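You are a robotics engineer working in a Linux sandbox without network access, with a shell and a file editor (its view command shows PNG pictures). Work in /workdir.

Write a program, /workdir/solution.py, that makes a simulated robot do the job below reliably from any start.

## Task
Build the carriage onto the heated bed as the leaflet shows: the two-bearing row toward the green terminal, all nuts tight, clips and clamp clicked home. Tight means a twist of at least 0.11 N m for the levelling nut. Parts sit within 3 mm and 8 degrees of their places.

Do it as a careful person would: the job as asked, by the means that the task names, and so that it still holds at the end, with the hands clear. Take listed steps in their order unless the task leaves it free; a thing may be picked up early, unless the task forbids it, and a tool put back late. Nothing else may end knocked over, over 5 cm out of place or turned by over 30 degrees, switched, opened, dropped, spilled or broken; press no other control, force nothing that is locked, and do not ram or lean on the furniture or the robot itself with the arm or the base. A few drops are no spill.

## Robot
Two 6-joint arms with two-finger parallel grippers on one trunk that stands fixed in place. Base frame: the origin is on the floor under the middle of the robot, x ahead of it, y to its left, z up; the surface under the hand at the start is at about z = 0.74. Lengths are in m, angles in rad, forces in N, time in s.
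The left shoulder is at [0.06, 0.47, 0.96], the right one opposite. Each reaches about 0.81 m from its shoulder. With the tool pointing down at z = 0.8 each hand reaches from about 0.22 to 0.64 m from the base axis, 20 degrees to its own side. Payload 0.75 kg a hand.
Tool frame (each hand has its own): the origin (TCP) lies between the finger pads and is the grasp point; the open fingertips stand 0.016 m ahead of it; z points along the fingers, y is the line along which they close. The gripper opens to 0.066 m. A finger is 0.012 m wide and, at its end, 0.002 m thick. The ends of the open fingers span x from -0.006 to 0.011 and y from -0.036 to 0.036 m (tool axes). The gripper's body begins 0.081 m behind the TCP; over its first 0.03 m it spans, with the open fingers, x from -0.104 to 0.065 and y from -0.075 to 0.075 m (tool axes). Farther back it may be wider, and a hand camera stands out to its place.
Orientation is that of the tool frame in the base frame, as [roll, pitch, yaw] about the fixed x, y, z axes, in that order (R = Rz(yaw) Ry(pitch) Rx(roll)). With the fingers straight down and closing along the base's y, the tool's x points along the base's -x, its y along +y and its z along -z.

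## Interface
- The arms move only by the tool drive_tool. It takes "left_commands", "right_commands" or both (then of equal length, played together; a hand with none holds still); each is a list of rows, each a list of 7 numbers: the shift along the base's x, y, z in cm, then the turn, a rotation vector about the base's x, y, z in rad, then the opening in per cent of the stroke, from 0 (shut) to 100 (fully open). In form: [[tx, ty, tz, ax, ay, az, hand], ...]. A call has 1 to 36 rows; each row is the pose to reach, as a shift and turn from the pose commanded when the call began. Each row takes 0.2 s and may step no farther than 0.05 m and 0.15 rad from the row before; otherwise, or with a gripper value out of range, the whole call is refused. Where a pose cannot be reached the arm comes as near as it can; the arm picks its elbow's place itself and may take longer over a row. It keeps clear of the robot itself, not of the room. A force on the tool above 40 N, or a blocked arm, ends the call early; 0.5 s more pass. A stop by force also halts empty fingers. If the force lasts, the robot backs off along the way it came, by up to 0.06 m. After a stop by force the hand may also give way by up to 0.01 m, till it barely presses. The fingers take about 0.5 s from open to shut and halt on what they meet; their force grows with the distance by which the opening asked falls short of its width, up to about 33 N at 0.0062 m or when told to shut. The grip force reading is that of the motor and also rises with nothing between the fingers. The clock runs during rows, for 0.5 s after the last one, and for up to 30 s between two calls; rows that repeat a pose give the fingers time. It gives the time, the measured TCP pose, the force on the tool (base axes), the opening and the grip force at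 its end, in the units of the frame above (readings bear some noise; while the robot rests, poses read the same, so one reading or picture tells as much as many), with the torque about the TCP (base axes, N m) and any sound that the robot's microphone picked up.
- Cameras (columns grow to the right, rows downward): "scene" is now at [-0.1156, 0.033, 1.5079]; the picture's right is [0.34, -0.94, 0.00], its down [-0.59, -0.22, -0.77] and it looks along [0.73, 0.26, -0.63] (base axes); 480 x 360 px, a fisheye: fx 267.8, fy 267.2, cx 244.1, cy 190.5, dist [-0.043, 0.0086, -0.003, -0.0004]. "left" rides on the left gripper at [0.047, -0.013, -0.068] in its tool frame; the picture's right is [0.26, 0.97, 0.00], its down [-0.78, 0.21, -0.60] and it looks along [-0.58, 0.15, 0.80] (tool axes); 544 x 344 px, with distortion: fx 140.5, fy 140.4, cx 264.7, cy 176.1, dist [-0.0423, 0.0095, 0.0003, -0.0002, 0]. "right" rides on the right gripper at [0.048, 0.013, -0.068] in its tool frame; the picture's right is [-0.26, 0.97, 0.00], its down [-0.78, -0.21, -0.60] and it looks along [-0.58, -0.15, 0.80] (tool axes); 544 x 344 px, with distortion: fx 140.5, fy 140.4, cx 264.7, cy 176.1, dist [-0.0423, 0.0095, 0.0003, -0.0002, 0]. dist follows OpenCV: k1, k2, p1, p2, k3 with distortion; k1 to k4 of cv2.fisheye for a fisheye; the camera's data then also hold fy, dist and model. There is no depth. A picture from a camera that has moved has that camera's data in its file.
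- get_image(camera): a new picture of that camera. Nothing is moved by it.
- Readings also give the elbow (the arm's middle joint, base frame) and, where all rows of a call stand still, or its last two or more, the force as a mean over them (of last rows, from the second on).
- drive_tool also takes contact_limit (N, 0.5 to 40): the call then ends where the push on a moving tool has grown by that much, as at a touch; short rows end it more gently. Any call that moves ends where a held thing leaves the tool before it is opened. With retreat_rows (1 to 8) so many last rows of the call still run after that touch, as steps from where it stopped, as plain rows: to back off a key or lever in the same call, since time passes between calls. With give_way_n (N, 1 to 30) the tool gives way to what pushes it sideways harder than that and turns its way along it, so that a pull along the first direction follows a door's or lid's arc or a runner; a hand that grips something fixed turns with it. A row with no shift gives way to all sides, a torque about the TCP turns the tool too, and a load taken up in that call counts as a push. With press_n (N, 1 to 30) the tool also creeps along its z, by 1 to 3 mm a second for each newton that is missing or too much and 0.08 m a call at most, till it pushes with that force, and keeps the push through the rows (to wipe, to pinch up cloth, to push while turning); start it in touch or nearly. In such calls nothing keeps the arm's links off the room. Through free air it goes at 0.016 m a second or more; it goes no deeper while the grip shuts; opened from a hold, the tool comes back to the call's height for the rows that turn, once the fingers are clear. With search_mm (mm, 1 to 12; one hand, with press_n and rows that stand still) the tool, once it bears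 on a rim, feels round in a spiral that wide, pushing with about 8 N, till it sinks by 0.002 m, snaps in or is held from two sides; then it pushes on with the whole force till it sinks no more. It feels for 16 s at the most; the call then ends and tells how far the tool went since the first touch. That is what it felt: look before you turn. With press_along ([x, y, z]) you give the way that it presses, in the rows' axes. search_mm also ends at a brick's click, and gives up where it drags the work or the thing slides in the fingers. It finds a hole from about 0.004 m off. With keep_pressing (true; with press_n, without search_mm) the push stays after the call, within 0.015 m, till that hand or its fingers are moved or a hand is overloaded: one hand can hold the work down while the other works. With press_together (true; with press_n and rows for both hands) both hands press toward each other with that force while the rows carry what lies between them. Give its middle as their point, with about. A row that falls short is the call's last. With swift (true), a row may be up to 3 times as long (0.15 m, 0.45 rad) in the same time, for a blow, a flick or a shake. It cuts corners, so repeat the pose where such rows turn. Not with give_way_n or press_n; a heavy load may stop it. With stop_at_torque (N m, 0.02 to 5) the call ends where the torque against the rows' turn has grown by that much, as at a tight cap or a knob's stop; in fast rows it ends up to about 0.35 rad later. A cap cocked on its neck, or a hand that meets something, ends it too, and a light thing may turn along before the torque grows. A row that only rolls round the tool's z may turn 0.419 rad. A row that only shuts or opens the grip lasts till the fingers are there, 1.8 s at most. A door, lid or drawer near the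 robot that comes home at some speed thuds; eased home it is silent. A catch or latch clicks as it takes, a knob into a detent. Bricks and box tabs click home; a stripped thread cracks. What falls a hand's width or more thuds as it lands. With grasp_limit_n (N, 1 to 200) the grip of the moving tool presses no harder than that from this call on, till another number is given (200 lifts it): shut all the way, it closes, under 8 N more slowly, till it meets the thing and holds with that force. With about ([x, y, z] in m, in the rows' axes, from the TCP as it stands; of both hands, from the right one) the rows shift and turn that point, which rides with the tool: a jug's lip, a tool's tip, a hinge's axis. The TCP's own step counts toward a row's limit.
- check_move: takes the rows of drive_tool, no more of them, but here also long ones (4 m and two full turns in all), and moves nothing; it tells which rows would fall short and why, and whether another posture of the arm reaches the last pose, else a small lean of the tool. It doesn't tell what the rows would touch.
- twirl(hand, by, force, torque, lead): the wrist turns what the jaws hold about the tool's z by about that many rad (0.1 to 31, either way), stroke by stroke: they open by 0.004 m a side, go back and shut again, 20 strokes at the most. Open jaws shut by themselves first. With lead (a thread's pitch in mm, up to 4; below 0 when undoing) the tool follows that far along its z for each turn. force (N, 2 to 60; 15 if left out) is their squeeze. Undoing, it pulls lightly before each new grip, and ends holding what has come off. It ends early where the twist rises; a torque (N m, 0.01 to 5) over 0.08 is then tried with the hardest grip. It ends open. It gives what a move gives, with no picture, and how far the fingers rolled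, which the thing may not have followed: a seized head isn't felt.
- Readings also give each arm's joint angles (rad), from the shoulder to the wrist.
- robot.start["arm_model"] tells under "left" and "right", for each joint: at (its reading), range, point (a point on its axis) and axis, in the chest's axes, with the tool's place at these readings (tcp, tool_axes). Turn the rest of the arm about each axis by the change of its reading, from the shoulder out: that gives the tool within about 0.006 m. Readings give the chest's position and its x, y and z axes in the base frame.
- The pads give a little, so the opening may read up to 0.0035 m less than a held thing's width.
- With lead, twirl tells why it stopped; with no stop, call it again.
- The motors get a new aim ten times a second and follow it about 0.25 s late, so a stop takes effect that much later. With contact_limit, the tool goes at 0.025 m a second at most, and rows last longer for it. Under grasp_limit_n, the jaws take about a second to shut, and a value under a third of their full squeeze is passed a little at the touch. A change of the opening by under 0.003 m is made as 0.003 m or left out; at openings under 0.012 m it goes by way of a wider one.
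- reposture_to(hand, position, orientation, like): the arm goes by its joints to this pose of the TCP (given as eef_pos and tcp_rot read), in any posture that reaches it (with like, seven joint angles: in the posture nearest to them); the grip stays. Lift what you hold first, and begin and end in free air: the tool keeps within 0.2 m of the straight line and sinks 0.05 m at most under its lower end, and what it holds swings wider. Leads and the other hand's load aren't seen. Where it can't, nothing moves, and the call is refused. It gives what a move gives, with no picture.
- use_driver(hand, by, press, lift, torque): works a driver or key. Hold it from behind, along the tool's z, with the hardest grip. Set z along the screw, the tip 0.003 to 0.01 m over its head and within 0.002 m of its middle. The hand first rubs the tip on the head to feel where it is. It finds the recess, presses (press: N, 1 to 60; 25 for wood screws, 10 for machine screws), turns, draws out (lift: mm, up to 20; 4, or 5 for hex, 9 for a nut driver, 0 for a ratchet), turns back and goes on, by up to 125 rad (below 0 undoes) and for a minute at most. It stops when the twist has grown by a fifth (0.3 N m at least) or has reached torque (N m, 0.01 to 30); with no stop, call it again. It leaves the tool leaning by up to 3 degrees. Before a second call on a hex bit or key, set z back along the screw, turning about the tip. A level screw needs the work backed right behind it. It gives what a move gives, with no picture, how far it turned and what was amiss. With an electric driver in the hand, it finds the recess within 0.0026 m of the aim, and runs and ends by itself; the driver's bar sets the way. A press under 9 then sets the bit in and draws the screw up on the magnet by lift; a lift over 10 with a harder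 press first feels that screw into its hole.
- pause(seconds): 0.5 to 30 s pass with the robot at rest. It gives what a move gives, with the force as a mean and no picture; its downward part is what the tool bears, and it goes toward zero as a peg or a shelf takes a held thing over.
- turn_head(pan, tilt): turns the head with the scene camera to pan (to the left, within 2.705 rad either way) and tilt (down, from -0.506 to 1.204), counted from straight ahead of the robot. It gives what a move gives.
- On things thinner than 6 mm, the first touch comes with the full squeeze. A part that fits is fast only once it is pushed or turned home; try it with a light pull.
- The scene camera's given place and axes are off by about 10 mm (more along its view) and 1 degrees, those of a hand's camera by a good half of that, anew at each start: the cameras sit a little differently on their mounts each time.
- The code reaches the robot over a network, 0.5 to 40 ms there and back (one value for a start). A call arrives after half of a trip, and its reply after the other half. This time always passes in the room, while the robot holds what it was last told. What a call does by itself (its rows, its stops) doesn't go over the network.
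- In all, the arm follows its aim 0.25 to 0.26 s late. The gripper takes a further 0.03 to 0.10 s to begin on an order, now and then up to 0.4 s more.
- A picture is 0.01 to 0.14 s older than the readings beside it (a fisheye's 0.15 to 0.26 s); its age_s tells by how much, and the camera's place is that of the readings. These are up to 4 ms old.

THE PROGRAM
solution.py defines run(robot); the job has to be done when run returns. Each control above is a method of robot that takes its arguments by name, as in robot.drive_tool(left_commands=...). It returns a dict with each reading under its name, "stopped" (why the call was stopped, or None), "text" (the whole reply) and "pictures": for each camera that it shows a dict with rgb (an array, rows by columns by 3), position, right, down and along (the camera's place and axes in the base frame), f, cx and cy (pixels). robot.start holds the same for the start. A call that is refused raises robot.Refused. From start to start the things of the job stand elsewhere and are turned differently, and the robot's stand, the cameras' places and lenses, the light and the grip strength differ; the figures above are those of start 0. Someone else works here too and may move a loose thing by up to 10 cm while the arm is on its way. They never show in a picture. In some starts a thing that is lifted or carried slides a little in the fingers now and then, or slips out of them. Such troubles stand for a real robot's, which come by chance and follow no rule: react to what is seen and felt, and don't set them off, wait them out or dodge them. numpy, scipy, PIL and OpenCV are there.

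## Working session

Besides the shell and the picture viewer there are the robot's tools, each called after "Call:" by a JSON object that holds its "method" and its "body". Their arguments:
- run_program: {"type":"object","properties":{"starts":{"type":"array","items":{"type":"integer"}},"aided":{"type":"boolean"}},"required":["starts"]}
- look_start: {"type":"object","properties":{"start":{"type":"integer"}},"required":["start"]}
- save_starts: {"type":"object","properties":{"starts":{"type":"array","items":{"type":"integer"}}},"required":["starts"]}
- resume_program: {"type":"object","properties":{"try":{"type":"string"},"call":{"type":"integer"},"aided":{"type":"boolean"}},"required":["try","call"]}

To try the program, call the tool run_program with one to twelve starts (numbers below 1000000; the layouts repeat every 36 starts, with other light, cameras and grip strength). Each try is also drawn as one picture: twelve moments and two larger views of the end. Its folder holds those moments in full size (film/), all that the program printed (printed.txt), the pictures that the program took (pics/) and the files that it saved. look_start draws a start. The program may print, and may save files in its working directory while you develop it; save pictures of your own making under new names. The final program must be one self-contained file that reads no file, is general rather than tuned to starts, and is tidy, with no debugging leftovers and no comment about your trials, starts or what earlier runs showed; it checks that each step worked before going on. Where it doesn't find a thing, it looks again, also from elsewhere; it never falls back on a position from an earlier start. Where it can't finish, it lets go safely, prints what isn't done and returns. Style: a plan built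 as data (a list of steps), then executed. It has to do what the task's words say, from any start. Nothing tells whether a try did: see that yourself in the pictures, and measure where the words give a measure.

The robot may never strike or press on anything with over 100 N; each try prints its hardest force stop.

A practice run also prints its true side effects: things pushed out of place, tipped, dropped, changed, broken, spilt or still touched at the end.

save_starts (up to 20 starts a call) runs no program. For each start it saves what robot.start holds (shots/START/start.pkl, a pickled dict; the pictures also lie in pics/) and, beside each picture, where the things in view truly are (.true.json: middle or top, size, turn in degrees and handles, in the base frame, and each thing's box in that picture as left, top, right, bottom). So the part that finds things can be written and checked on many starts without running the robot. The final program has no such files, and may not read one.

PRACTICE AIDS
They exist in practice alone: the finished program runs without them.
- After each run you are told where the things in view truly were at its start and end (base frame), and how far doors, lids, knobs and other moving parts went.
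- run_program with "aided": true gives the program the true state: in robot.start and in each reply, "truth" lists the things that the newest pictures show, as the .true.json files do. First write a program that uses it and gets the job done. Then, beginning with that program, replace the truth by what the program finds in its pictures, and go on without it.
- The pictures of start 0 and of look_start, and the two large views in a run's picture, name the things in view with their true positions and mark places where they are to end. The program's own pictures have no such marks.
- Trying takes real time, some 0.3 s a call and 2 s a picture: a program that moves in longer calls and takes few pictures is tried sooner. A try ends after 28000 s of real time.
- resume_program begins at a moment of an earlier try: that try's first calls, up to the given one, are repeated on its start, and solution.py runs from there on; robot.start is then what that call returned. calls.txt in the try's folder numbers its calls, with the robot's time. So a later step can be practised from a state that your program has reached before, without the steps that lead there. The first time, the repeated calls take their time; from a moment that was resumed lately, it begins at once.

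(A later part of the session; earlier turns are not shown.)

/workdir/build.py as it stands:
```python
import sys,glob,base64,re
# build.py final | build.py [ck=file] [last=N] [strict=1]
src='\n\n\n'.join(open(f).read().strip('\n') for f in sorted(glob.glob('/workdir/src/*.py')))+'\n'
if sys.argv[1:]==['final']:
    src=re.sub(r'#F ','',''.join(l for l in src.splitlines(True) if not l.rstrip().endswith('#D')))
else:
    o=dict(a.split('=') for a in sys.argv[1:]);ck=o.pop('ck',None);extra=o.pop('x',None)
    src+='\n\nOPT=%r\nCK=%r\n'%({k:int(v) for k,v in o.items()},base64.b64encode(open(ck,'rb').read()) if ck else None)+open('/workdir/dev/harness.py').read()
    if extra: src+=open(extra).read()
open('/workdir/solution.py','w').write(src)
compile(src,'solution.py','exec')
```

```bash
cd /workdir; ls; wc -l src/*.py dev/harness.py build.py; ls runs | tail -5
```

```text
build.py
dev
lay.py
old
pics
runs
shots
solution.py
src
start0
tl.py
  138 src/a_geometry.py
  278 src/b_pictures.py
  311 src/c_parts.py
  228 src/d_arm.py
  329 src/e_bench.py
  468 src/f_job.py
   76 dev/harness.py
   11 build.py
 1839 total
026_start7
027_start7
028_start7
029_start7
030_start7
```

```bash
cd /workdir; cat src/a_geometry.py src/b_pictures.py
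```

```text
from collections import namedtuple
from itertools import product

import cv2
import numpy as np
from scipy.ndimage import gaussian_filter1d
from scipy.optimize import linear_sum_assignment
from scipy.spatial import cKDTree
from scipy.spatial.transform import Rotation

# ---------------------------------------------------------------- geometry

TABLE = 0.74
UP = np.array([0.0, 0.0, 1.0])
DOWN = np.diag([-1.0, 1.0, -1.0])          # tool axes with the fingers straight down


def rot_z(a):
    c, s = np.cos(a), np.sin(a)
    return np.array([[c, -s, 0], [s, c, 0], [0, 0, 1.0]])


def rot_y(a):
    c, s = np.cos(a), np.sin(a)
    return np.array([[c, 0, s], [0, 1.0, 0], [-s, 0, c]])


def rot_of(vector):
    return cv2.Rodrigues(np.asarray(vector, float))[0]


def vector_of(R):
    return Rotation.from_matrix(R).as_rotvec()


def wrap(a, period=2 * np.pi):
    return (a + period / 2) % period - period / 2


def norm(v):
    return np.linalg.norm(v, axis=-1)


def heading(a):
    return np.array([np.cos(a), np.sin(a), 0.0])


class Pose:
    """A place p and axes R (as columns); `a @ b` chains poses or maps points."""

    def __init__(self, p=(0, 0, 0), R=None):
        self.p = np.array(p, float)
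        self.R = np.eye(3) if R is None else np.array(R, float)

    def __matmul__(self, other):
        if isinstance(other, Pose):
            return Pose(self.p + self.R @ other.p, self.R @ other.R)
        return np.asarray(other, float) @ self.R.T + self.p

    def inv(self):
        return Pose(-self.R.T @ self.p, self.R.T)

    def shifted(self, d):
        return Pose(self.p + d, self.R)

    def raised(self, h):
        return Pose(self.p + h * UP, self.R)

    def turned(self, vector, about=None):
        Q = rot_of(vector)
        about = self.p if about is None else np.asarray(about, float)
        return Pose(about + Q @ (self.p - about), Q @ self.R)

    def toward(self, other, share):
        turn = rot_of(share * vector_of(other.R @ self.R.T))
        return Pose(self.p + share * (other.p - self.p), turn @ self.R)

    @property
    def yaw(self):
        return np.arctan2(self.R[1, 0], self.R[0, 0])


def flat(x, y, yaw=0.0, z=TABLE):
    return Pose((x, y, z), rot_z(yaw))


def leeway(level, height, tilt, turn):
    """Rows of shift and turn by which a pose may be off, each as large as is likely."""
    sizes = np.array([level, level, height, tilt, tilt, turn], float)
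    return np.diag(sizes)[sizes > 0]


def nudged(pose, motion):
    return pose.turned(motion[3:]).shifted(motion[:3])


def tool_pose(p, yaw, lean=0.0, toward=None):
    """Fingers down at p, the camera looking along yaw, the tips leaning toward a heading."""
    toward = yaw if toward is None else toward
    return Pose(p, rot_of(lean * heading(toward - np.pi / 2)) @ rot_z(yaw) @ DOWN)


# ---------------------------------------------------------------- arm kinematics

SHOULDER = {"left": np.array([0.06, 0.47, 0.96]), "right": np.array([0.06, -0.47, 0.96])}
UPPER_ARM, FOREARM, HAND = np.array([0.0595, 0.0, 0.3]), 0.3, 0.1998
JOINT_LOW = np.array([-3.05, -1.81, 0.40, -3.05, -1.83, -3.05])
JOINT_HIGH = np.array([3.05, 1.22, 3.10, 3.05, 2.19, 3.05])


def forward(side, q):
    upper = rot_z(q[0]) @ rot_y(q[1])
    fore = upper @ rot_y(q[2])
    R = fore @ rot_z(q[3]) @ rot_y(q[4]) @ rot_z(q[5])
    return Pose(SHOULDER[side] + upper @ UPPER_ARM + fore[:, 2] * FOREARM + R[:, 2] * HAND, R)


def inverse(side, pose):
    """Joint angles (elbow up, wrist bent down) for a tool pose, or None."""
    w = pose.p - pose.R[:, 2] * HAND - SHOULDER[side]
    upper, crank = norm(UPPER_ARM), np.arctan2(UPPER_ARM[0], UPPER_ARM[2])
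    c = (w @ w - upper ** 2 - FOREARM ** 2) / (2 * upper * FOREARM)
    if abs(c) > 1:
        return None
    bend = np.arccos(c)
    waist = np.arctan2(w[1], w[0])
    lift = (np.arctan2(norm(w[:2]), w[2]) - crank
            - np.arctan2(FOREARM * np.sin(bend), upper + FOREARM * c))
    M = (rot_z(waist) @ rot_y(lift + bend + crank)).T @ pose.R
    return np.array([waist, lift, bend + crank, np.arctan2(M[1, 2], M[0, 2]),
                     np.arccos(np.clip(M[2, 2], -1, 1)), np.arctan2(M[2, 1], -M[2, 0])])


def read_pose(reply, side):
    R = Rotation.from_euler("xyz", reply[side + "_tcp_rot"]).as_matrix()
    return Pose(reply[side + "_eef_pos"], R)


# ---------------------------------------------------------------- pictures

MAT_SIZE = np.array([0.38, 0.58])
GRID_STEP, GRID_MARGIN = 0.05, 0.0046
MAT_COLOUR = np.array([78.0, 114.0, 84.0])


def given_pose(picture):
    u, _, v = np.linalg.svd(np.array([picture[k] for k in ("right", "down", "along")], float).T)
    return Pose(picture["position"], u @ v)


class Shot:
    """A picture with its lens and the camera's pose."""

    def __init__(self, picture, pose=None, joints=None):
        self.raw = picture["rgb"].astype(np.float32)
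        self.rgb = self.raw
        self.pose = pose or given_pose(picture)
        self.joints = joints
        self.fisheye = picture["model"] == "fisheye"
        self.f = np.array([picture["f"], picture["fy"]], float)
        self.c = np.array([picture["cx"], picture["cy"]], float) - 0.5
        self.dist = np.array(picture["dist"], float)
        self.size = np.array(self.raw.shape[1::-1])
        self.hidden = np.zeros(self.raw.shape[:2], bool)

    def project(self, points, pose=None):
        pose = pose or self.pose
        c = (points - pose.p) @ pose.R
        n = np.clip(c[..., :2] / np.maximum(c[..., 2:], 1e-4), -4, 4)
        k, r2 = self.dist, (n * n).sum(-1, keepdims=True) + 1e-12
        if self.fisheye:
            a = np.arctan(np.sqrt(r2))
            n = n * a * (1 + k[0] * a ** 2 + k[1] * a ** 4 + k[2] * a ** 6 + k[3] * a ** 8) / np.sqrt(r2)
        else:
            p = k[[3, 2]]
            n = n * (1 + k[0] * r2 + k[1] * r2 ** 2 + 2 * (n * p).sum(-1, keepdims=True)) + p * r2
        return n * self.f + self.c

    def rays(self, uv):
        K = np.array([[self.f[0], 0, self.c[0]], [0, self.f[1], self.c[1]], [0, 0, 1]])
        uv = np.asarray(uv, float).reshape(-1, 1, 2)
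        if self.fisheye:
            n = cv2.fisheye.undistortPoints(uv, K, self.dist)
        else:
            n = cv2.undistortPointsIter(uv, K, self.dist, None, None, (3, 40, 1e-7))
        return np.c_[n.reshape(-1, 2), np.ones(len(uv))] @ self.pose.R.T

    def on_plane(self, uv, z):
        d = self.rays(uv)
        return self.pose.p + d * (z - self.pose.p[2]) / np.minimum(d[:, 2:], -1e-3)

    def inside(self, uv, margin=2):
        return ((uv > margin) & (uv < self.size - 1 - margin)).all(-1)

    def hide(self, points):
        """Mark what a convex body covers."""
        points = points[((points - self.pose.p) @ self.pose.R)[:, 2] > 0.004]
        mask, hull = self.hidden.astype(np.uint8), cv2.convexHull(np.round(self.project(points)).astype(np.int32))
        self.hidden = cv2.polylines(cv2.fillConvexPoly(mask, hull, 1), [hull], True, 1, 5) > 0

    def shows(self, points):
        uv = self.project(points)
        u, v = np.moveaxis(np.clip(np.round(uv), 0, self.size - 1).astype(int), -1, 0)
        return self.inside(uv) & ~self.hidden[v, u] & ((points - self.pose.p) @ self.pose.R[:, 2] > 0.01)

    @staticmethod
    def sample(image, uv):
        flat_uv = uv.reshape(-1, 2).astype(np.float32)
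        count = len(flat_uv)
        padded = np.zeros((count // 512 + 1, 512, 2), np.float32)
        padded.reshape(-1, 2)[:count] = flat_uv
        out = cv2.remap(image, padded, None, cv2.INTER_LINEAR, borderMode=cv2.BORDER_REPLICATE)
        return out.reshape((-1,) + image.shape[2:])[:count].reshape(uv.shape[:-1] + image.shape[2:])

    def profiles(self, image, ends, reach, along=8):
        """Mean profiles of an image across short pieces of line, `ends` being (n, 2, 3)."""
        share = (np.arange(along)[:, None] + 0.5) / along
        uv = self.project(ends[:, :1] + share * (ends[:, 1:] - ends[:, :1]))
        way = uv[:, -1] - uv[:, 0]
        normal = way[:, ::-1] * [-1, 1] / (norm(way)[:, None] + 1e-9)
        offsets = np.arange(-reach - 3, reach + 3.01, 0.5)
        spots = uv[:, :, None] + normal[:, None, None] * offsets[:, None]
        return self.sample(image, spots).mean(1), offsets, normal

    def balance(self, mat):
        """Scale the colours so that the mat has its reference colour; False if it is hardly seen."""
        x, y = np.meshgrid(np.arange(0.02, 0.37, 0.006), np.arange(0.02, 0.57, 0.006))
        uv = self.project(mat @ np.c_[x.ravel(), y.ravel(), 0 * x.ravel()])
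        uv = uv[self.inside(uv)]
        colours = self.sample(cv2.GaussianBlur(self.raw, (0, 0), 1.5), uv)
        r, g, b = colours.T
        green = colours[(g > 1.08 * r) & (g > 1.05 * b) & (g > 35) & (g < 2.4 * r) & (b > 0.55 * r)]
        if len(green) < 60:
            return False
        gain = (MAT_COLOUR / np.median(green, 0)).astype(np.float32)
        self.rgb = self.raw * (gain + (gain.max() - gain) * np.clip((self.raw - 235) / 15, 0, 1))
        return True

    def mat_mask(self):
        smooth = cv2.GaussianBlur(self.rgb, (0, 0), 1.2) / MAT_COLOUR.astype(np.float32) + 0.02
        r, g, b = smooth.transpose(2, 0, 1)
        return (np.abs(r / g - 1) < 0.16) & (np.abs(b / g - 1) < 0.14) & (g > 0.5) & (g < 1.6)


def peaks(response, offsets):
    """Sub-pixel offset, height and index of each row's peak, and whether it is a true peak."""
    rows = np.arange(len(response))
    j = 6 + np.argmax(response[:, 6:-6], 1)
    a, b, c = response[rows, j - 1], response[rows, j], response[rows, j + 1]
    shift = 0.25 * (a - c) / np.minimum(a - 2 * b + c, -1e-9)
    return offsets[j] + np.clip(shift, -0.25, 0.25), b, j, (b >= a) & (b >= c)


def pieces(a, b, length):
    """The line from a to b cut into pieces of about that length, as (n, 2, 3)."""
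    points = np.linspace(a, b, max(1, int(round(norm(np.subtract(b, a)) / length))) + 1)
    return np.stack([points[:-1], points[1:]], 1)


def outline(corners, length):
    return np.concatenate([pieces(a, b, length) for a, b in zip(corners, np.roll(corners, -1, 0))])


class Marks:
    """Where pieces of a model's lines were found in one picture."""

    def __init__(self, shot, points, world, offset, normal, weight=1.0):
        self.shot, self.points, self.normal = shot, points, normal
        self.weight = np.broadcast_to(weight, offset.shape)
        self.uv = shot.project(world) + offset[:, None] * normal

    def errors(self, pose, camera=None):
        miss = self.shot.project(pose @ self.points, camera) - self.uv
        return (miss * self.normal).sum(1) * self.weight


def solve(errors, x, spread, scale, rounds=6):
    """Robust Gauss-Newton; x has a prior of that spread around zero."""
    x = np.array(x, float)
    for _ in range(rounds):
        r = errors(x)
        J = np.stack([(errors(x + 1e-5 * e) - r) / 1e-5 for e in np.eye(len(x))], 1)
        w = 1 / (1 + (r / scale) ** 2) / scale ** 2
        H = J.T @ (J * w[:, None]) + np.diag(1 / np.square(spread))
        step = np.linalg.solve(H, -J.T @ (r * w) - x / np.square(spread))
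        x += step
        if np.abs(step).max() < 1e-5:
            break
    return x


# ---------------------------------------------------------------- the mat as a gauge for the arms

MAT_BORDER = outline(np.array([[0, 0, 0], [1, 0, 0], [1, 1, 0], [0, 1, 0]]) * [*MAT_SIZE, 0], 0.02)
MAT_GRID = np.concatenate(
    [pieces((x, 0.0171, 0), (x, 0.5671, 0), 0.025) for x in GRID_MARGIN + GRID_STEP * np.arange(1, 8)]
    + [pieces((0.0171, y, 0), (0.3671, y, 0), 0.025) for y in GRID_MARGIN + GRID_STEP * np.arange(1, 12)])


def in_view(shot, pose, ends, farthest, shortest=5):
    world = pose @ ends
    uv = shot.project(world)
    keep = (shot.inside(uv, 4).all(1) & (norm(world.mean(1) - shot.pose.p) < farthest)
            & (norm(uv[:, 1] - uv[:, 0]) > shortest))
    return ends[keep], world[keep]


def border_marks(shot, mat, reach):
    """The mat's edge against the wooden table."""
    ends, world = in_view(shot, mat, MAT_BORDER, 0.45, 3)
    colours, offsets, normal = shot.profiles(shot.rgb, world, reach)
    inward = shot.project(world.mean(1) * 0.99 + 0.01 * (mat @ [*MAT_SIZE / 2, 0])) - shot.project(world.mean(1))
    flip = (inward * normal).sum(1) > 0
    colours[flip], normal[flip] = colours[flip, ::-1], -normal[flip]
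    r, g, b = np.moveaxis(colours + 1, 2, 0)
    is_mat = (g > 1.2 * r) & (g > 1.15 * b) & (g > 50)
    is_wood = (r > 1.05 * g) & (r < 1.6 * g) & (g > 1.25 * b) & (r > 120)
    response = gaussian_filter1d(r, 1.5, order=1) * np.roll(is_mat, 6, 1) * np.roll(is_wood, -5, 1)
    offset, height, _, found = peaks(response, offsets)
    k = found & (height > 4)
    return Marks(shot, ends[k].mean(1), world[k].mean(1), offset[k], normal[k], 0.4)


def grid_marks(shot, mat, reach):
    """The faint lines printed on the mat."""
    if not hasattr(shot, "ridges"):
        clear = cv2.erode(shot.mat_mask().astype(np.uint8), np.ones((5, 5))).astype(np.float32)
        level = np.log(shot.rgb.sum(2) + 10)
        around = cv2.GaussianBlur(level * clear, (0, 0), 3.5) / (cv2.GaussianBlur(clear, (0, 0), 3.5) + 1e-6)
        shot.ridges = np.dstack([(level - around) * clear, clear])
    ends, world = in_view(shot, mat, MAT_GRID, 0.26, 8)
    both, offsets, normal = shot.profiles(shot.ridges, world, reach, 24)
    offset, height, j, found = peaks(gaussian_filter1d(both[..., 0], 1.8), offsets)
    clear = np.take_along_axis(both[..., 1], j[:, None] + np.arange(-4, 5), 1).min(1) > 0.75
    k = found & clear & (height > 0.005)
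    return Marks(shot, ends[k].mean(1), world[k].mean(1), offset[k], normal[k], np.minimum(height[k] / 0.02, 1))


def find_mat(shot):
    """The mat's pose from a scene picture, to a centimetre or two, or None."""
    step = 0.004
    x, y = np.meshgrid(np.arange(0.1, 0.9, step), np.arange(-0.6, 0.6, step), indexing="ij")
    r, g, b = np.moveaxis(shot.sample(shot.raw, shot.project(np.dstack([x, y, 0 * x + TABLE]))), 2, 0)
    green = ((g > 1.12 * r) & (g > 1.08 * b) & (g > 35)).astype(np.float32)
    best = (0.2, None)
    size = np.round(MAT_SIZE / step).astype(int)
    for yaw in np.radians(np.arange(-12, 13, 2)):
        turn = cv2.getRotationMatrix2D((green.shape[1] / 2, green.shape[0] / 2), -np.degrees(yaw), 1)
        turned = cv2.warpAffine(green, turn, green.shape[::-1])
        fill = cv2.matchTemplate(turned, np.ones(size, np.float32), cv2.TM_CCORR) / size.prod()
        if fill.max() > best[0]:
            rows, cols = np.nonzero(fill > 0.997 * fill.max())
            col, row = cv2.invertAffineTransform(turn) @ [cols.mean(), rows.mean(), 1]
            best = (fill.max(), flat(0.1 + (row - 0.5) * step, -0.6 + (col - 0.5) * step, yaw))
    return best[1]


class Calibration:
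    """An arm's joint offsets, its sag, its stand's lean and its camera's seat on the hand."""

    SPREAD = np.r_[0.02, 0.01, 0.01, 0.05, 0.05, 0.05, [0.008] * 3, 0.005, 0.005, 0.012,
                   0.005, 0.005, [0.002] * 3, 0.003, 0.003]

    def __init__(self, side, picture, tool):
        self.side, self.nominal = side, tool.inv() @ given_pose(picture)
        self.set(np.zeros(len(self.SPREAD)))

    def set(self, x):
        self.x = x
        self.mount = Pose(self.nominal.p + self.nominal.R @ x[9:12], self.nominal.R @ rot_of(x[6:9]))
        self.stand = Pose().turned([x[12], x[13], 0], SHOULDER[self.side]).shifted(x[14:17])

    def offsets(self, q):
        load = np.sin([q[1] + 0.2, q[1] + q[2]])
        return self.x[:6] + [0, self.x[17] * load[0], self.x[18] * load[1], 0, 0, 0]

    def tool(self, joints):
        return self.stand @ forward(self.side, joints + self.offsets(joints))

    def camera(self, joints):
        return self.tool(joints) @ self.mount

    def joints_for(self, pose):
        q = inverse(self.side, self.stand.inv() @ pose)
        return None if q is None else q - self.offsets(q)


def calibrate(rigs, shots, rough_mat, reaches=(45, 25, 12, 6, 5, 3, 2, 2)):
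    """Fit the arms' calibrations and the mat's pose to the mat's lines; gives the mat and the share that fits."""
    spread = np.concatenate([rig.SPREAD for rig in rigs] + [[0.03, 0.03, 0.05]])

    def unpack(x):
        for rig, part in zip(rigs, np.split(x[:-3], len(rigs))):
            rig.set(part)
        return flat(*(rough_mat.p[:2] + x[-3:-1]), rough_mat.yaw + x[-1])

    def errors(x):
        mat = unpack(x)
        return np.concatenate([m.errors(mat, rig.camera(m.shot.joints)) for rig, m in marks])

    x = np.concatenate([rig.x for rig in rigs] + [np.zeros(3)])
    for reach in reaches:
        mat, marks = unpack(x), []
        for rig in rigs:
            for shot in shots[rig.side]:
                shot.pose = rig.camera(shot.joints)
                if reach > 10:
                    shot.balance(mat)
                marks.append((rig, border_marks(shot, mat, reach)))
                if reach < 6:
                    marks.append((rig, grid_marks(shot, mat, reach)))
        x = solve(errors, x, spread, max(0.25, reach / 10), 4)
    good = np.abs(errors(x)) < 0.5
    return unpack(x), good.mean() if good.sum() > 200 else 0.0
```

```bash
cd /workdir; cat src/c_parts.py
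```

```text
# ---------------------------------------------------------------- shapes of the small parts

def prism(section, low, high, axis=2, tone=1.0):
    """Faces (corners in mm, tone) of an anticlockwise section drawn out along an axis."""
    rings = [np.roll(np.c_[section, np.full(len(section), z)], axis + 1, 1) for z in (low, high)]
    sides = [np.array([rings[0][i - 1], rings[0][i], rings[1][i], rings[1][i - 1]]) for i in range(len(section))]
    return [(face, tone) for face in [rings[0][::-1], rings[1]] + sides]


def disc(radius, count=16, lobes=0.0):
    a = np.arange(count) * 2 * np.pi / count
    return np.c_[np.cos(a), np.sin(a)] * (radius + lobes * np.cos(12 * a))[:, None]


def rectangle(x0, x1, y0, y1):
    return np.array([[x0, y0], [x1, y0], [x1, y1], [x0, y1]], float)


def cloud(faces, step=3.0):
    """Points (m) along the faces' edges and diagonals."""
    lines = [(a, b) for face, _ in faces for i, a in enumerate(face) for b in (face[i - 1], face.mean(0))]
    points = np.concatenate([np.linspace(a, b, int(norm(b - a) / step) + 2) for a, b in lines])
    return points[np.unique(np.round(points / step * 1.5), axis=0, return_index=True)[1]] / 1000


def redness(rgb):
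    r, g, b = np.moveaxis(rgb, -1, 0)
    return r - 1.35 * g


def tealness(rgb):
    r, g, b = np.moveaxis(rgb, -1, 0)
    return np.minimum((g + b) / 2 - 1.45 * r, 4 * g - 3.6 * b)


def yellowness(rgb):
    r, g, b = np.moveaxis(rgb, -1, 0)
    return np.minimum(r, 3 * g - 2 * r) - 1.5 * b


def greyness(rgb):
    r, g, b = np.moveaxis(rgb, -1, 0)
    return 4 * np.minimum(b - 0.76 * g, r - 0.84 * g)


class Kind:
    """A kind of small part: its faces and colour, and the ways it can lie on the table."""

    def __init__(self, name, count, colour, faces, marks, rests):
        self.name, self.count, self.colour = name, count, colour
        self.points = cloud(faces)
        self.radius = norm(self.points).max()
        self.rests = [Pose((0, 0, TABLE - (self.points @ R[2]).min()), R) for R in map(rot_of, rests)]
        self.layers = np.r_[np.zeros(len(faces)), np.ones(len(marks))]
        faces, tones = zip(*(faces + marks))
        self.corners = np.concatenate(faces) / 1000
        self.splits = np.cumsum([len(face) for face in faces])[:-1]
        self.middles = np.array([face.mean(0) for face in faces]) / 1000
        normals = np.array([np.cross(face, np.roll(face, -1, 0)).sum(0) for face in faces])
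        self.normals = normals / norm(normals)[:, None]
        shades = np.eye(len(faces)) if colour is greyness else np.c_[np.ones(len(faces)), self.normals] * np.c_[list(tones)]
        self.paints = np.pad(np.c_[np.ones(len(faces)), shades], ((1, 0), (0, 0))).astype(np.float32)

    def draw(self, shot, pose, corner, size, fine=4):
        """The part in a window of a picture: per pixel its cover, then the terms of its shading."""
        rays = self.middles - pose.inv() @ shot.pose.p
        uv = np.round(((shot.project(pose @ self.corners) - corner + 0.5) * fine - 0.5) * 16).astype(np.int32)
        outlines = np.split(uv, self.splits)
        labels = np.zeros((size[1] * fine, size[0] * fine), np.uint8)
        for i in np.argsort(self.layers - norm(rays)):
            if rays[i] @ self.normals[i] < 0:
                cv2.fillPoly(labels, [outlines[i]], int(i) + 1, cv2.LINE_8, 4)
        return cv2.resize(self.paints.take(labels, 0), tuple(size), interpolation=cv2.INTER_AREA)

    def fit(self, shots, pose, motions, stages=((2.0, 0.008), (1.2, 0.005), (0.7, 0.003), (0.7, 0.003))):
        """Move the pose until the drawn part matches the pictures; gives it and the agreement, 0 to 1."""
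        x = np.zeros(len(motions))
        for blur, margin in stages:
            windows = [w for w in (Window(self, s, nudged(pose, x @ motions), blur, margin) for s in shots) if w.shown > 0.3]
            if not windows:
                return pose, 0.0

            def errors(x):
                return np.concatenate([w.errors(nudged(pose, x @ motions)) for w in windows])

            steps = 0.0005 * blur / (norm(motions[:, :3]) + self.radius * norm(motions[:, 3:]))
            J = np.stack([(errors(x + e) - errors(x - e)) / 2 for e in np.diag(steps)], 1) / steps
            change = np.linalg.solve(J.T @ J + 0.002 * np.eye(len(x)), -J.T @ errors(x) - 0.002 * x)
            x = x + np.clip(change, -4 * steps, 4 * steps)
        pose = nudged(pose, x @ motions)
        return pose, np.median([w.agreement(pose) for w in windows])


QUARTER = np.pi / 2
CLIP_SECTION = np.array([[14.5, -12], [14.5, 12], [-14.5, 12], [-14.5, -12], [-13, -12], [-11, -10], [-11, 8],
                         [11, 8], [11, -10], [13, -12]])
SPACER = Kind("spacer", 4, redness, prism(disc(7.5), -9, 9), prism(disc(2.75, 8), -9, 9, tone=0.1)[:2],
              [(0, 0, 0), (0, QUARTER, 0)])
NUT = Kind("nut", 4, redness, prism(disc(7), -8.5, -1.5) + prism(disc(18.9, 24), -1.5, 8.5),
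           prism(disc(4, 8), -8.5, 8.5, tone=0.0)[:2], [(0, 0, 0), (0, np.pi, 0)])
BEARING = Kind("bearing", 3, greyness, prism(disc(7.5), -22.5, 22.5, 0), prism(disc(6, 8), -22.5, 22.5, 0, 0.0)[:2],
               [(0, 0, 0), (0, QUARTER, 0)])
CLIP = Kind("clip", 3, tealness, prism(CLIP_SECTION, -7, 7, 0), [],
            [(0, QUARTER, 0), (0, 0, 0), (0, np.pi, 0), (QUARTER, 0, 0)])
CLAMP = Kind("clamp", 1, yellowness, prism(rectangle(-15, 15, -6, 6), -9, 9),
             prism(rectangle(-9, 9, -3.5, 3.5), -9, 0, tone=0.4)[:1] + prism(rectangle(-15, 15, -1.5, 1.5), 0, 9, tone=0.4)[1:2]
             + prism(rectangle(-1.5, 1.5, 2, 9), -15, 15, 0, 0.4)[:2],
             [(QUARTER, 0, 0), (0, 0, 0), (0, np.pi, 0), (0, QUARTER, 0)])
KINDS = [NUT, SPACER, CLIP, CLAMP, BEARING]


# ---------------------------------------------------------------- finding the small parts

def blurred(image, sigma):
    return cv2.GaussianBlur(image.astype(np.float32), (0, 0), sigma).reshape(image.shape)


class Window:
    """The surroundings of a part in one picture, to be compared with drawings of it."""

    def __init__(self, kind, shot, pose, blur, margin):
        uv = shot.project(pose @ kind.corners)
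        margin = int(margin * shot.f[0] / norm(pose.p - shot.pose.p) + 3)
        self.kind, self.shot, self.blur = kind, shot, blur
        self.corner = np.clip(np.floor(uv.min(0)) - margin, 0, shot.size - 4).astype(int)
        end = np.clip(np.ceil(uv.max(0)) + margin + 1, self.corner + 4, shot.size).astype(int)
        self.size, cut = end - self.corner, np.s_[self.corner[1]:end[1], self.corner[0]:end[0]]
        hull = cv2.convexHull(np.round(uv - self.corner).astype(np.int32))
        inner = cv2.fillConvexPoly(np.zeros(self.size[::-1], np.uint8), hull, 1)
        score = kind.colour(shot.rgb[cut])
        if kind is BEARING:
            self.image, around, seen = shot.rgb[cut], cv2.erode(1 - inner, np.ones((3, 3))), ~shot.hidden[cut]
        else:
            self.image, around = score[..., None], cv2.dilate(score, np.ones((3, 3))) < 0
            seen = ~shot.hidden[cut] | (cv2.erode(score, np.ones((3, 3))) > 12)
        weight = [blurred(around[..., None] * a, 2) + 1e-3 * blurred(around[..., None] * a, 9) for a in (self.image, 1)]
        self.back = weight[0] / (weight[1] + 1e-9)
        self.shown = (seen * inner).sum() / max(cv2.contourArea(hull), inner.sum(), 1)
        self.used = (seen & (cv2.polylines(inner, [hull], True, 1, 2 * margin) > 0))[..., None]
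        self.energy = (self.compare(self.back) ** 2).sum()
        self.scale = np.sqrt(self.energy + 20 * self.used.sum() + 1)

    def compare(self, drawn):
        return blurred((np.maximum(drawn, 0) - np.maximum(self.image, 0)) * self.used, self.blur).ravel()

    def errors(self, pose):
        drawn = blurred(self.kind.draw(self.shot, pose, self.corner, self.size), 0.7 if self.kind is BEARING else 1.0)
        behind = (1 - drawn[..., :1]) * self.back
        used = self.used[..., 0] & (drawn[..., 0] > 0.3)
        A = drawn[used, 1:].astype(float)
        shading = np.linalg.solve(A.T @ A + 0.5 * np.eye(A.shape[1]), A.T @ (self.image - behind)[used])
        return self.compare(drawn[..., 1:] @ shading + behind) / self.scale

    def agreement(self, pose):
        return (self.energy / self.scale ** 2 - (self.errors(pose) ** 2).sum()) / max(self.energy / self.scale ** 2, 0.7)


def clearest(shots, point, radius, count, farthest=0.3):
    """The nearest pictures that show a ball round the point."""
    ball = point + radius * np.r_[np.eye(3), -np.eye(3)[:2], np.zeros((1, 3))]
    near = [s for s in shots if norm(s.pose.p - point) < farthest and s.shows(ball).all()]
    return sorted(near, key=lambda s: norm(s.pose.p - point))[:count]


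def sliding(kind, pose):
    """The motions that show in a part which lies on something level."""
    spins = kind in (SPACER, NUT) and abs(pose.R[2, 2]) > 0.9 or kind is BEARING and abs(pose.R[2, 0]) > 0.9
    return leeway(0.01, 0, 0, 0 if spins else 0.3)


def recognise(kind, shots, spot, rests):
    """The best fitting pose of a part near a spot, and its fit."""
    shots = clearest(shots, np.r_[spot, rests[0].p[2]], 0.7 * kind.radius, 4)
    if not shots:
        return None, 0.0
    tried = []
    for rest in rests:
        turns = 1 if len(sliding(kind, rest)) == 2 else 16
        poses = [flat(*spot, a, 0) @ rest for a in np.arange(turns) * 2 * np.pi / turns]
        windows = [Window(kind, s, poses[0], 1.5, 0.012) for s in shots]
        poses.sort(key=lambda pose: -sum(w.agreement(pose) for w in windows))
        tried += [kind.fit(shots, pose, sliding(kind, rest)) for pose in poses[:4]]
    return max(tried, key=lambda t: t[1])


class Map:
    """A grid over the table, for pictures laid flat on a level plane."""

    STEP = 0.002
    X, Y = np.meshgrid(np.arange(0.16, 0.84, STEP), np.arange(-0.56, 0.56, STEP), indexing="ij")
    XY = np.dstack([X, Y])

    @staticmethod
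    def mosaic(shots, z, farthest=0.3):
        """Each cell's median colour over the pictures that show it; the mat's colour where none does."""
        points, layers = np.dstack([Map.XY, 0 * Map.X + z]), []
        for shot in shots:
            near = norm(points - shot.pose.p) < min(farthest, 2.2 * (shot.pose.p[2] - z))
            near[near] = shot.shows(points[near])
            layers.append(np.full(points.shape, 999, np.float32))
            layers[-1][near] = shot.sample(shot.rgb, shot.project(points[near]))
        layers = np.sort(layers, 0)
        count = (layers < 999).sum(0)[None]
        middle = sum(np.take_along_axis(layers, i, 0)[0] for i in ((count - 1) // 2, count // 2)) / 2
        return np.where(count[0] > 0, middle, MAT_COLOUR).astype(np.float32), count[0, ..., 0] > 0


def find_parts(kind, shots, mosaic, region, known, rests=None, least=0.8):
    """Poses of the parts of a kind that lie in a region of the map, apart from known ones; best first."""
    blobs = cv2.GaussianBlur(np.clip(kind.colour(mosaic), 0, 30), (0, 0), 0.55 * kind.radius / Map.STEP) * region
    for point, radius in known:
        blobs[norm(Map.XY - point[:2]) < radius] = 0
    found = []
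    for _ in range(kind.count + 6):
        if blobs.max() < (14 if kind is NUT else 2.5):
            break
        spot = Map.XY.reshape(-1, 2)[np.argmax(blobs)]
        blobs[norm(Map.XY - spot) < 1.5 * kind.radius] = 0
        pose, fit = recognise(kind, shots, spot, rests or kind.rests[:1])
        if fit > least and all(norm((pose.p - other.p)[:2]) > 0.8 * kind.radius for other, _ in found):
            found.append((pose, fit))
    return sorted(found, key=lambda t: -t[1])


# ---------------------------------------------------------------- the bed, the plate and the bearings' rack

SCREWS = np.array([[-0.07, -0.07, 0], [0.07, -0.07, 0], [0.07, 0.07, 0], [-0.07, 0.07, 0]])
CRADLES = np.array([[-0.03, 0.03, 0], [0.03, 0.03, 0], [0, -0.03, 0]])
TERMINAL = rectangle(-15, 15, 70, 82)
H_OUTLINE = np.array([[57, -47.5], [57, -83], [83, -83], [83, 83], [57, 83], [57, 47.5]])
CROSS_OUTLINE = np.array([[10, -11], [10, -4], [26, -4], [26, 4], [10, 4], [10, 11]])


def greenness(rgb):
    r, g, b = np.moveaxis(rgb, -1, 0)
    return np.minimum(g - 1.7 * b, g - 1.5 * r)


def lightness(rgb):
    return np.clip(greyness(rgb) / 20, 0, 1) * np.clip((rgb[..., 1] - 85) / 25, 0, 1)


def darkness(rgb):
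    return np.clip(greyness(rgb) / 8 + 0.5, 0, 1) * np.clip((115 - rgb[..., 1]) / 25, 0, 1)


class Board:
    """A flat thing: patches (outline in mm, colour test, weight) to find it by, and edges to fit it by."""

    def __init__(self, name, top, patches, edges):
        self.name, self.top, self.patches, self.count = name, top, patches, 1
        self.edges = np.concatenate([outline(np.c_[corners, np.full(len(corners), z)] / 1000, 0.012) for corners, z in edges])

    def locate(self, mosaic, region):
        """The best matching place in a mosaic, and how well it matches (0 to 1)."""
        tests = {test: test(mosaic).clip(0, 1).astype(np.float32) for _, test, _ in self.patches}
        best, half = (None, 0.0), 68
        for yaw in np.radians(np.arange(0, 360, 4)):
            stencils = {test: np.zeros((2 * half + 1,) * 2, np.float32) for test in tests}
            for corners, test, weight in self.patches:
                cells = (corners @ rot_z(yaw)[:2, :2].T / 1000 / Map.STEP + half)[:, ::-1]
                cv2.fillPoly(stencils[test], [np.round(cells * 16).astype(np.int32)], weight, cv2.LINE_8, 4)
            total = sum(stencil.clip(0).sum() for stencil in stencils.values())
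            fit = sum(cv2.filter2D(tests[t], -1, stencils[t], borderType=cv2.BORDER_CONSTANT) for t in tests) * region / total
            if fit.max() > best[1]:
                best = (flat(*Map.XY.reshape(-1, 2)[np.argmax(fit)], yaw, self.top), fit.max())
        return best

    def marks(self, shot, pose, reach):
        """Where the picture shows the edges that face away from the camera or lie right under it."""
        ends, world = in_view(shot, pose, self.edges, 0.26, 3)
        outward = np.cross(world[:, 1] - world[:, 0], pose.R[:, 2])
        facing = ((shot.pose.p - world[:, 0]) * outward).sum(1) / norm(outward) / norm(shot.pose.p - world[:, 0])
        keep = shot.shows(world).all(1)
        ends, world, facing = ends[keep], world[keep], facing[keep]
        colours, offsets, normal = shot.profiles(np.sqrt(shot.rgb + 10), world, reach)
        offset, height, _, found = peaks(norm(gaussian_filter1d(colours, 1.5, axis=1, order=1)), offsets)
        weight = np.minimum(height / 0.6, 1) * np.where(facing < 0.1, 1, 0.25)
        k = found & (height > 0.2)
        return Marks(shot, ends[k].mean(1), world[k].mean(1), offset[k], normal[k], weight[k])

    def fit(self, shots, pose, motions, reaches=(9, 5, 3, 2)):
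        """Move the pose until the edges match the pictures; gives it and the share of those in view that do."""
        def errors(x):
            return np.concatenate([m.errors(nudged(pose, x @ motions)) for m in marks])

        x = np.zeros(len(motions))
        for reach in reaches:
            marks = [self.marks(shot, nudged(pose, x @ motions), reach) for shot in shots]
            if sum(len(m.uv) for m in marks) < 12:
                return pose, 0.0
            x = solve(errors, x, np.ones(len(x)), max(0.3, reach / 8), 4)
        found = nudged(pose, x @ motions)
        expected = sum(shot.shows(in_view(shot, found, self.edges, 0.26, 3)[1]).all(1).sum() for shot in shots)
        self.last = marks  #D
        return found, (np.abs(errors(x)) < 0.6).sum() / max(expected, 12)


PLATE_OUTLINE = np.r_[H_OUTLINE, -H_OUTLINE]
CRADLE_OUTLINES = [np.r_[CROSS_OUTLINE, -CROSS_OUTLINE] + 1000 * c[:2] for c in CRADLES]
BED = Board("bed", TABLE + 0.003,
            [(rectangle(-96, 96, -96, 96), darkness, -1), (rectangle(-90, 90, -90, 90), darkness, 1), (TERMINAL, greenness, 10)],
            [(rectangle(-90, 90, -90, 90), 0)])
PLATE = Board("plate", TABLE + 0.0172,
              [(rectangle(-89, 89, -89, 89), lightness, -0.5), (PLATE_OUTLINE, lightness, 1)]
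              + [(c, lightness, -2) for c in CRADLE_OUTLINES] + [(c, darkness, 4) for c in CRADLE_OUTLINES],
              [(PLATE_OUTLINE, 0)])
RACK = Board("rack", TABLE + 0.0045,
             [(rectangle(-68, 68, -34, 34), lightness, -1), (rectangle(-56, 56, -20, 20), lightness, 1)]
             + [(rectangle(x - 7, x + 7, -22, 22), lightness, 1) for x in (-40, 0, 40)],
             [(rectangle(-56, 56, -20, 20), 0)])
```

```bash
cd /workdir; cat src/d_arm.py
```

```text
# ---------------------------------------------------------------- moving an arm

STROKE = 0.066
TRAVEL = TABLE + 0.095                                       # the tool's height on its way over the table
PLAY = np.array([3.5, 12.0, 8.0, 2.0, 3.0, 5.5]) * 1e-3      # half of each joint's dead band
STIFFNESS = np.array([43, 125, 110, 78, 37, 10.4])
ROLL = np.eye(6)[5]
TIP = np.array([0.003, 0, 0.016])
FINGER = np.array([[16, -3, 9, 2], [0, -11, 11, 8], [-20, -18, 15, 16.5], [-48, -26, 26, 25], [-76, -28, 28, 30]])
BODY = np.concatenate([cloud(prism(rectangle(*block[:4]), *block[4:]), 12) for block in (
    (-28, 28, -75, 75, -110, -76), (20, 66, -25, 25, -110, -70),
    (-120, -20, -46, 46, -140, -94), (-40, 40, -40, 40, -240, -110))])


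def finger(opening, sign):
    """Points on a finger in the tool's frame; FINGER holds z, least x, greatest x and thickness in mm."""
    z = np.arange(16, -77, -4.0)
    x0, x1, thick = (np.interp(-z, -FINGER[:, 0], FINGER[:, i]) for i in (1, 2, 3))
    return np.concatenate([np.c_[x0 + a * (x1 - x0), sign * (500 * opening + b * thick), z]
                           for a in (0, 0.25, 0.5, 0.75, 1) for b in (0, 1)]) / 1000


def fingers(*openings):
    return np.concatenate([finger(opening, sign) for opening in openings for sign in (-1, 1)])


class Trouble(Exception):
    """A step did not work out."""


def jacobian(side, q):
    here = forward(side, q).p
    return np.array([forward(side, q + 1e-6 * e).p - here for e in np.eye(6)]).T / 1e-6


def sag(q):
    """How far its own weight pulls each joint off its aim."""
    fore = rot_y(q[1] + q[2])
    wrist = fore @ rot_z(q[3])
    hand = wrist @ rot_y(q[4]) @ rot_z(q[5])
    along, across = np.cross(UP, hand[:, 2]), np.cross(UP, hand[:, 0])
    return 1e-3 * np.array([0, 27.1 * np.sin(q[1] + 0.196) + 4.0 * fore[0, 2], 9.4 * fore[0, 2] + 1.5 * along[1],
                            (6.4 * along + 2.1 * across) @ fore[:, 2], (4.4 * along + 1.5 * across) @ wrist[:, 1],
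                            -16.5 * across @ hand[:, 2]])


def margin_of(q):
    """How far the joints stay from their limits and the wrist from lying straight; negative if out of reach."""
    if q is None:
        return -1.0
    return min((np.minimum(q - JOINT_LOW, JOINT_HIGH - q) * [1, 2.5, 1, 1, 1, 1]).min(), q[4] - 0.25)


def drive(robot, aims, **options):
    """Send joint aims, a list for each arm, as the rows of one call; gives why it stopped."""
    reply = robot.drive_tool(**{arm.side + "_commands": arm.rows(aims[arm]) for arm in aims}, **options)
    for arm in aims:
        arm.take(reply)
        arm.aim = aims[arm][-1].copy()
        if "is now the measured one" in reply["text"]:
            arm.aim, arm.play = arm.joints.copy(), np.clip(sag(arm.joints), -PLAY, PLAY)
    if reply["stopped"] or reply.get("heard"): say("   !", robot.n, reply["stopped"], reply.get("heard"), "is now the measured one" in reply["text"])  #D
    return reply["stopped"]


class Arm:
    """One arm, steered in true poses through its calibration and the sag and play of its joints."""

    def __init__(self, robot, side):
        self.robot, self.side, self.sign = robot, side, np.sign(SHOULDER[side][1])
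        self.rig = Calibration(side, robot.start["pictures"][side], read_pose(robot.start, side))
        self.opening, self.play, self.bias = STROKE, np.zeros(6), np.zeros(6)
        self.load, self.hold, self.sounds = None, None, ""
        self.take(robot.start)
        self.aim = inverse(side, Pose(forward(side, self.joints - sag(self.joints)).p, DOWN))

    def take(self, reply):
        q = inverse(self.side, read_pose(reply, self.side))
        if q is None:
            mirror = -self.sign
            q = np.array(reply[self.side + "_joint angles"])[[0, 1, 3, 4, 5, 6]] * [mirror, 1, 1, mirror, 1, mirror]
        self.joints, self.width = q, reply[self.side + "_width"]
        self.force = np.array(reply[self.side + "_ft_force"])
        self.twist = -np.dot(reply[self.side + "_ft_torque"], self.pose.R[:, 2])
        self.sounds += str(reply.get("heard") or "")

    @property
    def pose(self):
        return self.rig.tool(self.joints)

    def outward(self, point):
        d = point - SHOULDER[self.side]
        return np.arctan2(d[1], d[0])

    def slack(self, pose):
        return margin_of(self.rig.joints_for(pose))

    def strain(self, pose):
        """How awkward it is to come down from the travel height to this pose."""
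        q = self.rig.joints_for(pose)
        slack = margin_of(q) if margin_of(q) < 0.06 else min(margin_of(q), self.slack(above(pose)))
        return np.inf if slack < 0.06 else 4 * max(0, 0.4 - slack) ** 2 + 0.08 * q[3] ** 2

    def joints_for(self, pose):
        q = self.rig.joints_for(pose)
        if q is None:
            raise Trouble("a pose is out of reach")
        return q

    def rows(self, aims):
        start, poses = forward(self.side, self.aim), [forward(self.side, q) for q in aims]
        return [[*(100 * (pose.p - start.p)), *vector_of(pose.R @ start.R.T).round(7),
                 100 * min(1.0, self.opening / STROKE)] for pose in poses]

    def drive(self, aims, **options):
        return drive(self.robot, {self: aims}, **options)

    def route(self, start, goal, step):
        """Joint values along a straight line with an even turn and lean; failing that, by the joints, kept aloft."""
        first, last = self.rig.joints_for(start), self.joints_for(goal)
        first = self.joints if first is None else first
        a, b = (Rotation.from_matrix(pose.R @ DOWN).as_euler("ZYX") for pose in (start, goal))
        short = wrap(b[0] - a[0])
        for turn in (short, short - np.sign(short) * 2 * np.pi):
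            change = np.r_[turn, (b - a)[1:]]
            count = int(max(1, np.ceil(norm(goal.p - start.p) / step), np.ceil(norm(change) / 0.11)))
            path = [self.rig.joints_for(Pose(start.p + s * (goal.p - start.p),
                                             Rotation.from_euler("ZYX", a + s * change).as_matrix() @ DOWN))
                    for s in np.arange(1, count + 1) / count]
            least = min(0.02, margin_of(first), margin_of(last)) - 0.001
            if all(margin_of(q) > least for q in path) and np.abs(np.diff([first] + path, axis=0)).max() < 0.7:
                return path
        shape = np.r_[BODY, fingers(self.opening), self.hold @ self.load.kind.points if self.load else BODY]
        floor = min((pose @ shape)[:, 2].min() for pose in (start, goal))
        path = list(np.linspace(first, last, int(np.abs(last - first).sum() / 0.11) + 2)[1:])
        for i, pose in enumerate(map(self.rig.tool, path[:-1])):
            lifted = self.rig.joints_for(pose.raised(max(0, floor - (pose @ shape)[:, 2].min())))
            path[i] = lifted if margin_of(lifted) > 0 and np.abs(lifted - path[i]).max() < 0.7 else path[i]
        say("   joint route", self.side, first, last)  #D
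        return path

    def aims(self, path):
        """The aims that lead along joint values, taking up each joint's play where it turns back."""
        here, aims = self.aim + sag(self.aim) - self.play, [self.aim]
        for q in path:
            self.play, here = np.clip(self.play + 6 * (q - here), -PLAY, PLAY), q
            aim = q - sag(q) + self.play
            a, b = forward(self.side, aims[-1]), forward(self.side, aim)
            rows = int(max(norm(b.p - a.p) / 0.04, norm(vector_of(b.R @ a.R.T)) / 0.135)) + 1
            aims += list(np.linspace(aims[-1], aim, rows + 1)[1:])
        return aims[1:]

    def follow(self, path, rest=0):
        aims = self.aims(path)
        aims += aims[-1:] * rest
        for i in range(0, len(aims), 36):
            stopped = self.drive(aims[i:i + 36])
            if stopped:
                raise Trouble(f"the {self.side} arm was {stopped}")

    def move(self, *goals, step=0.03, rest=0):
        """Through free air along straight lines."""
        path, start = [], self.pose
        for goal in goals:
            if norm(goal.p - start.p) + norm(vector_of(goal.R @ start.R.T)) > 1e-4:
                path, start = path + self.route(start, goal, step), goal
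        self.follow(path or [self.joints], rest)

    def travel(self, goal, **options):
        """Up to the travel height, across, and down."""
        here = above(self.pose)
        self.move(here if self.slack(here) > -0.05 else here.shifted(-0.02 * heading(self.outward(here.p))),
                  above(goal), goal, **options)

    def dip(self, goal, run_up=0.008):
        """Come down on the goal, each joint from the same side every time."""
        heights = np.r_[run_up + 0.006, np.linspace(run_up, 0, int(np.ceil(run_up / 0.006)) + 1)]
        path = [self.joints_for(goal.raised(h)) + self.bias for h in heights]
        path[0] = path[0] - [0.008, 0, 0.01 * np.sign(path[-1][2] - path[-2][2]), 0.006, 0, 0.01]
        here, over = self.pose, self.rig.tool(path[0])
        rise = [self.joints_for(here.raised(over.p[2] - here.p[2]))] if here.p[2] < over.p[2] - 0.003 else []
        self.follow(rise + self.route(self.rig.tool(rise[0]) if rise else here, over, 0.03) + path)

    def rehearse(self, goal, times=1):
        """Dip in free air to learn the bias that the next dips have to make up for."""
        self.bias = np.zeros(6)
        for i in range(times):
            self.dip(goal)
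            self.bias = self.bias + np.clip(self.joints_for(goal) - self.joints, -0.04, 0.04) / (i + 1)

    def lower(self, goal):
        """Go on from a dip in a straight line."""
        here = self.rig.tool(self.aim + sag(self.aim) - self.play - self.bias)
        self.follow([q + self.bias for q in self.route(here, goal, 0.005)])

    def press(self, force):
        """Lean down on what is touched by about that much more."""
        harder = jacobian(self.side, self.joints).T @ (-0.6 * force * UP) / STIFFNESS
        return self.drive([self.aim + harder / 2, self.aim + harder])

    def relax(self, play=0.0):
        """Aim at where the arm is, so that it no longer presses."""
        self.play = play * self.play
        aim = self.joints - sag(self.joints) + self.play
        self.drive(list(np.linspace(self.aim, aim, int(np.abs(aim - self.aim).sum() / 0.08) + 2)[1:]))

    def roll(self, angle, **options):
        """Turn the last joint alone, to that angle."""
        by = angle - self.aim[5]
        return self.drive(list(np.linspace(self.aim, self.aim + by * ROLL, int(abs(by) / 0.4) + 2)[1:]), **options)

    def grip(self, opening, force=200):
        self.opening = opening
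        self.drive([self.aim], grasp_limit_n=force)
        return self.width

    def look(self, mat=None):
        picture = self.robot.get_image(camera=self.side)["pictures"][self.side]
        shot = Shot(picture, self.rig.camera(self.joints), self.joints)
        for sign in (-1, 1):
            shot.hide(self.pose @ finger(self.width, sign))
        if mat:
            shot.balance(mat)
        return shot


def above(pose):
    return pose.raised(max(0, TRAVEL - pose.p[2]))
```

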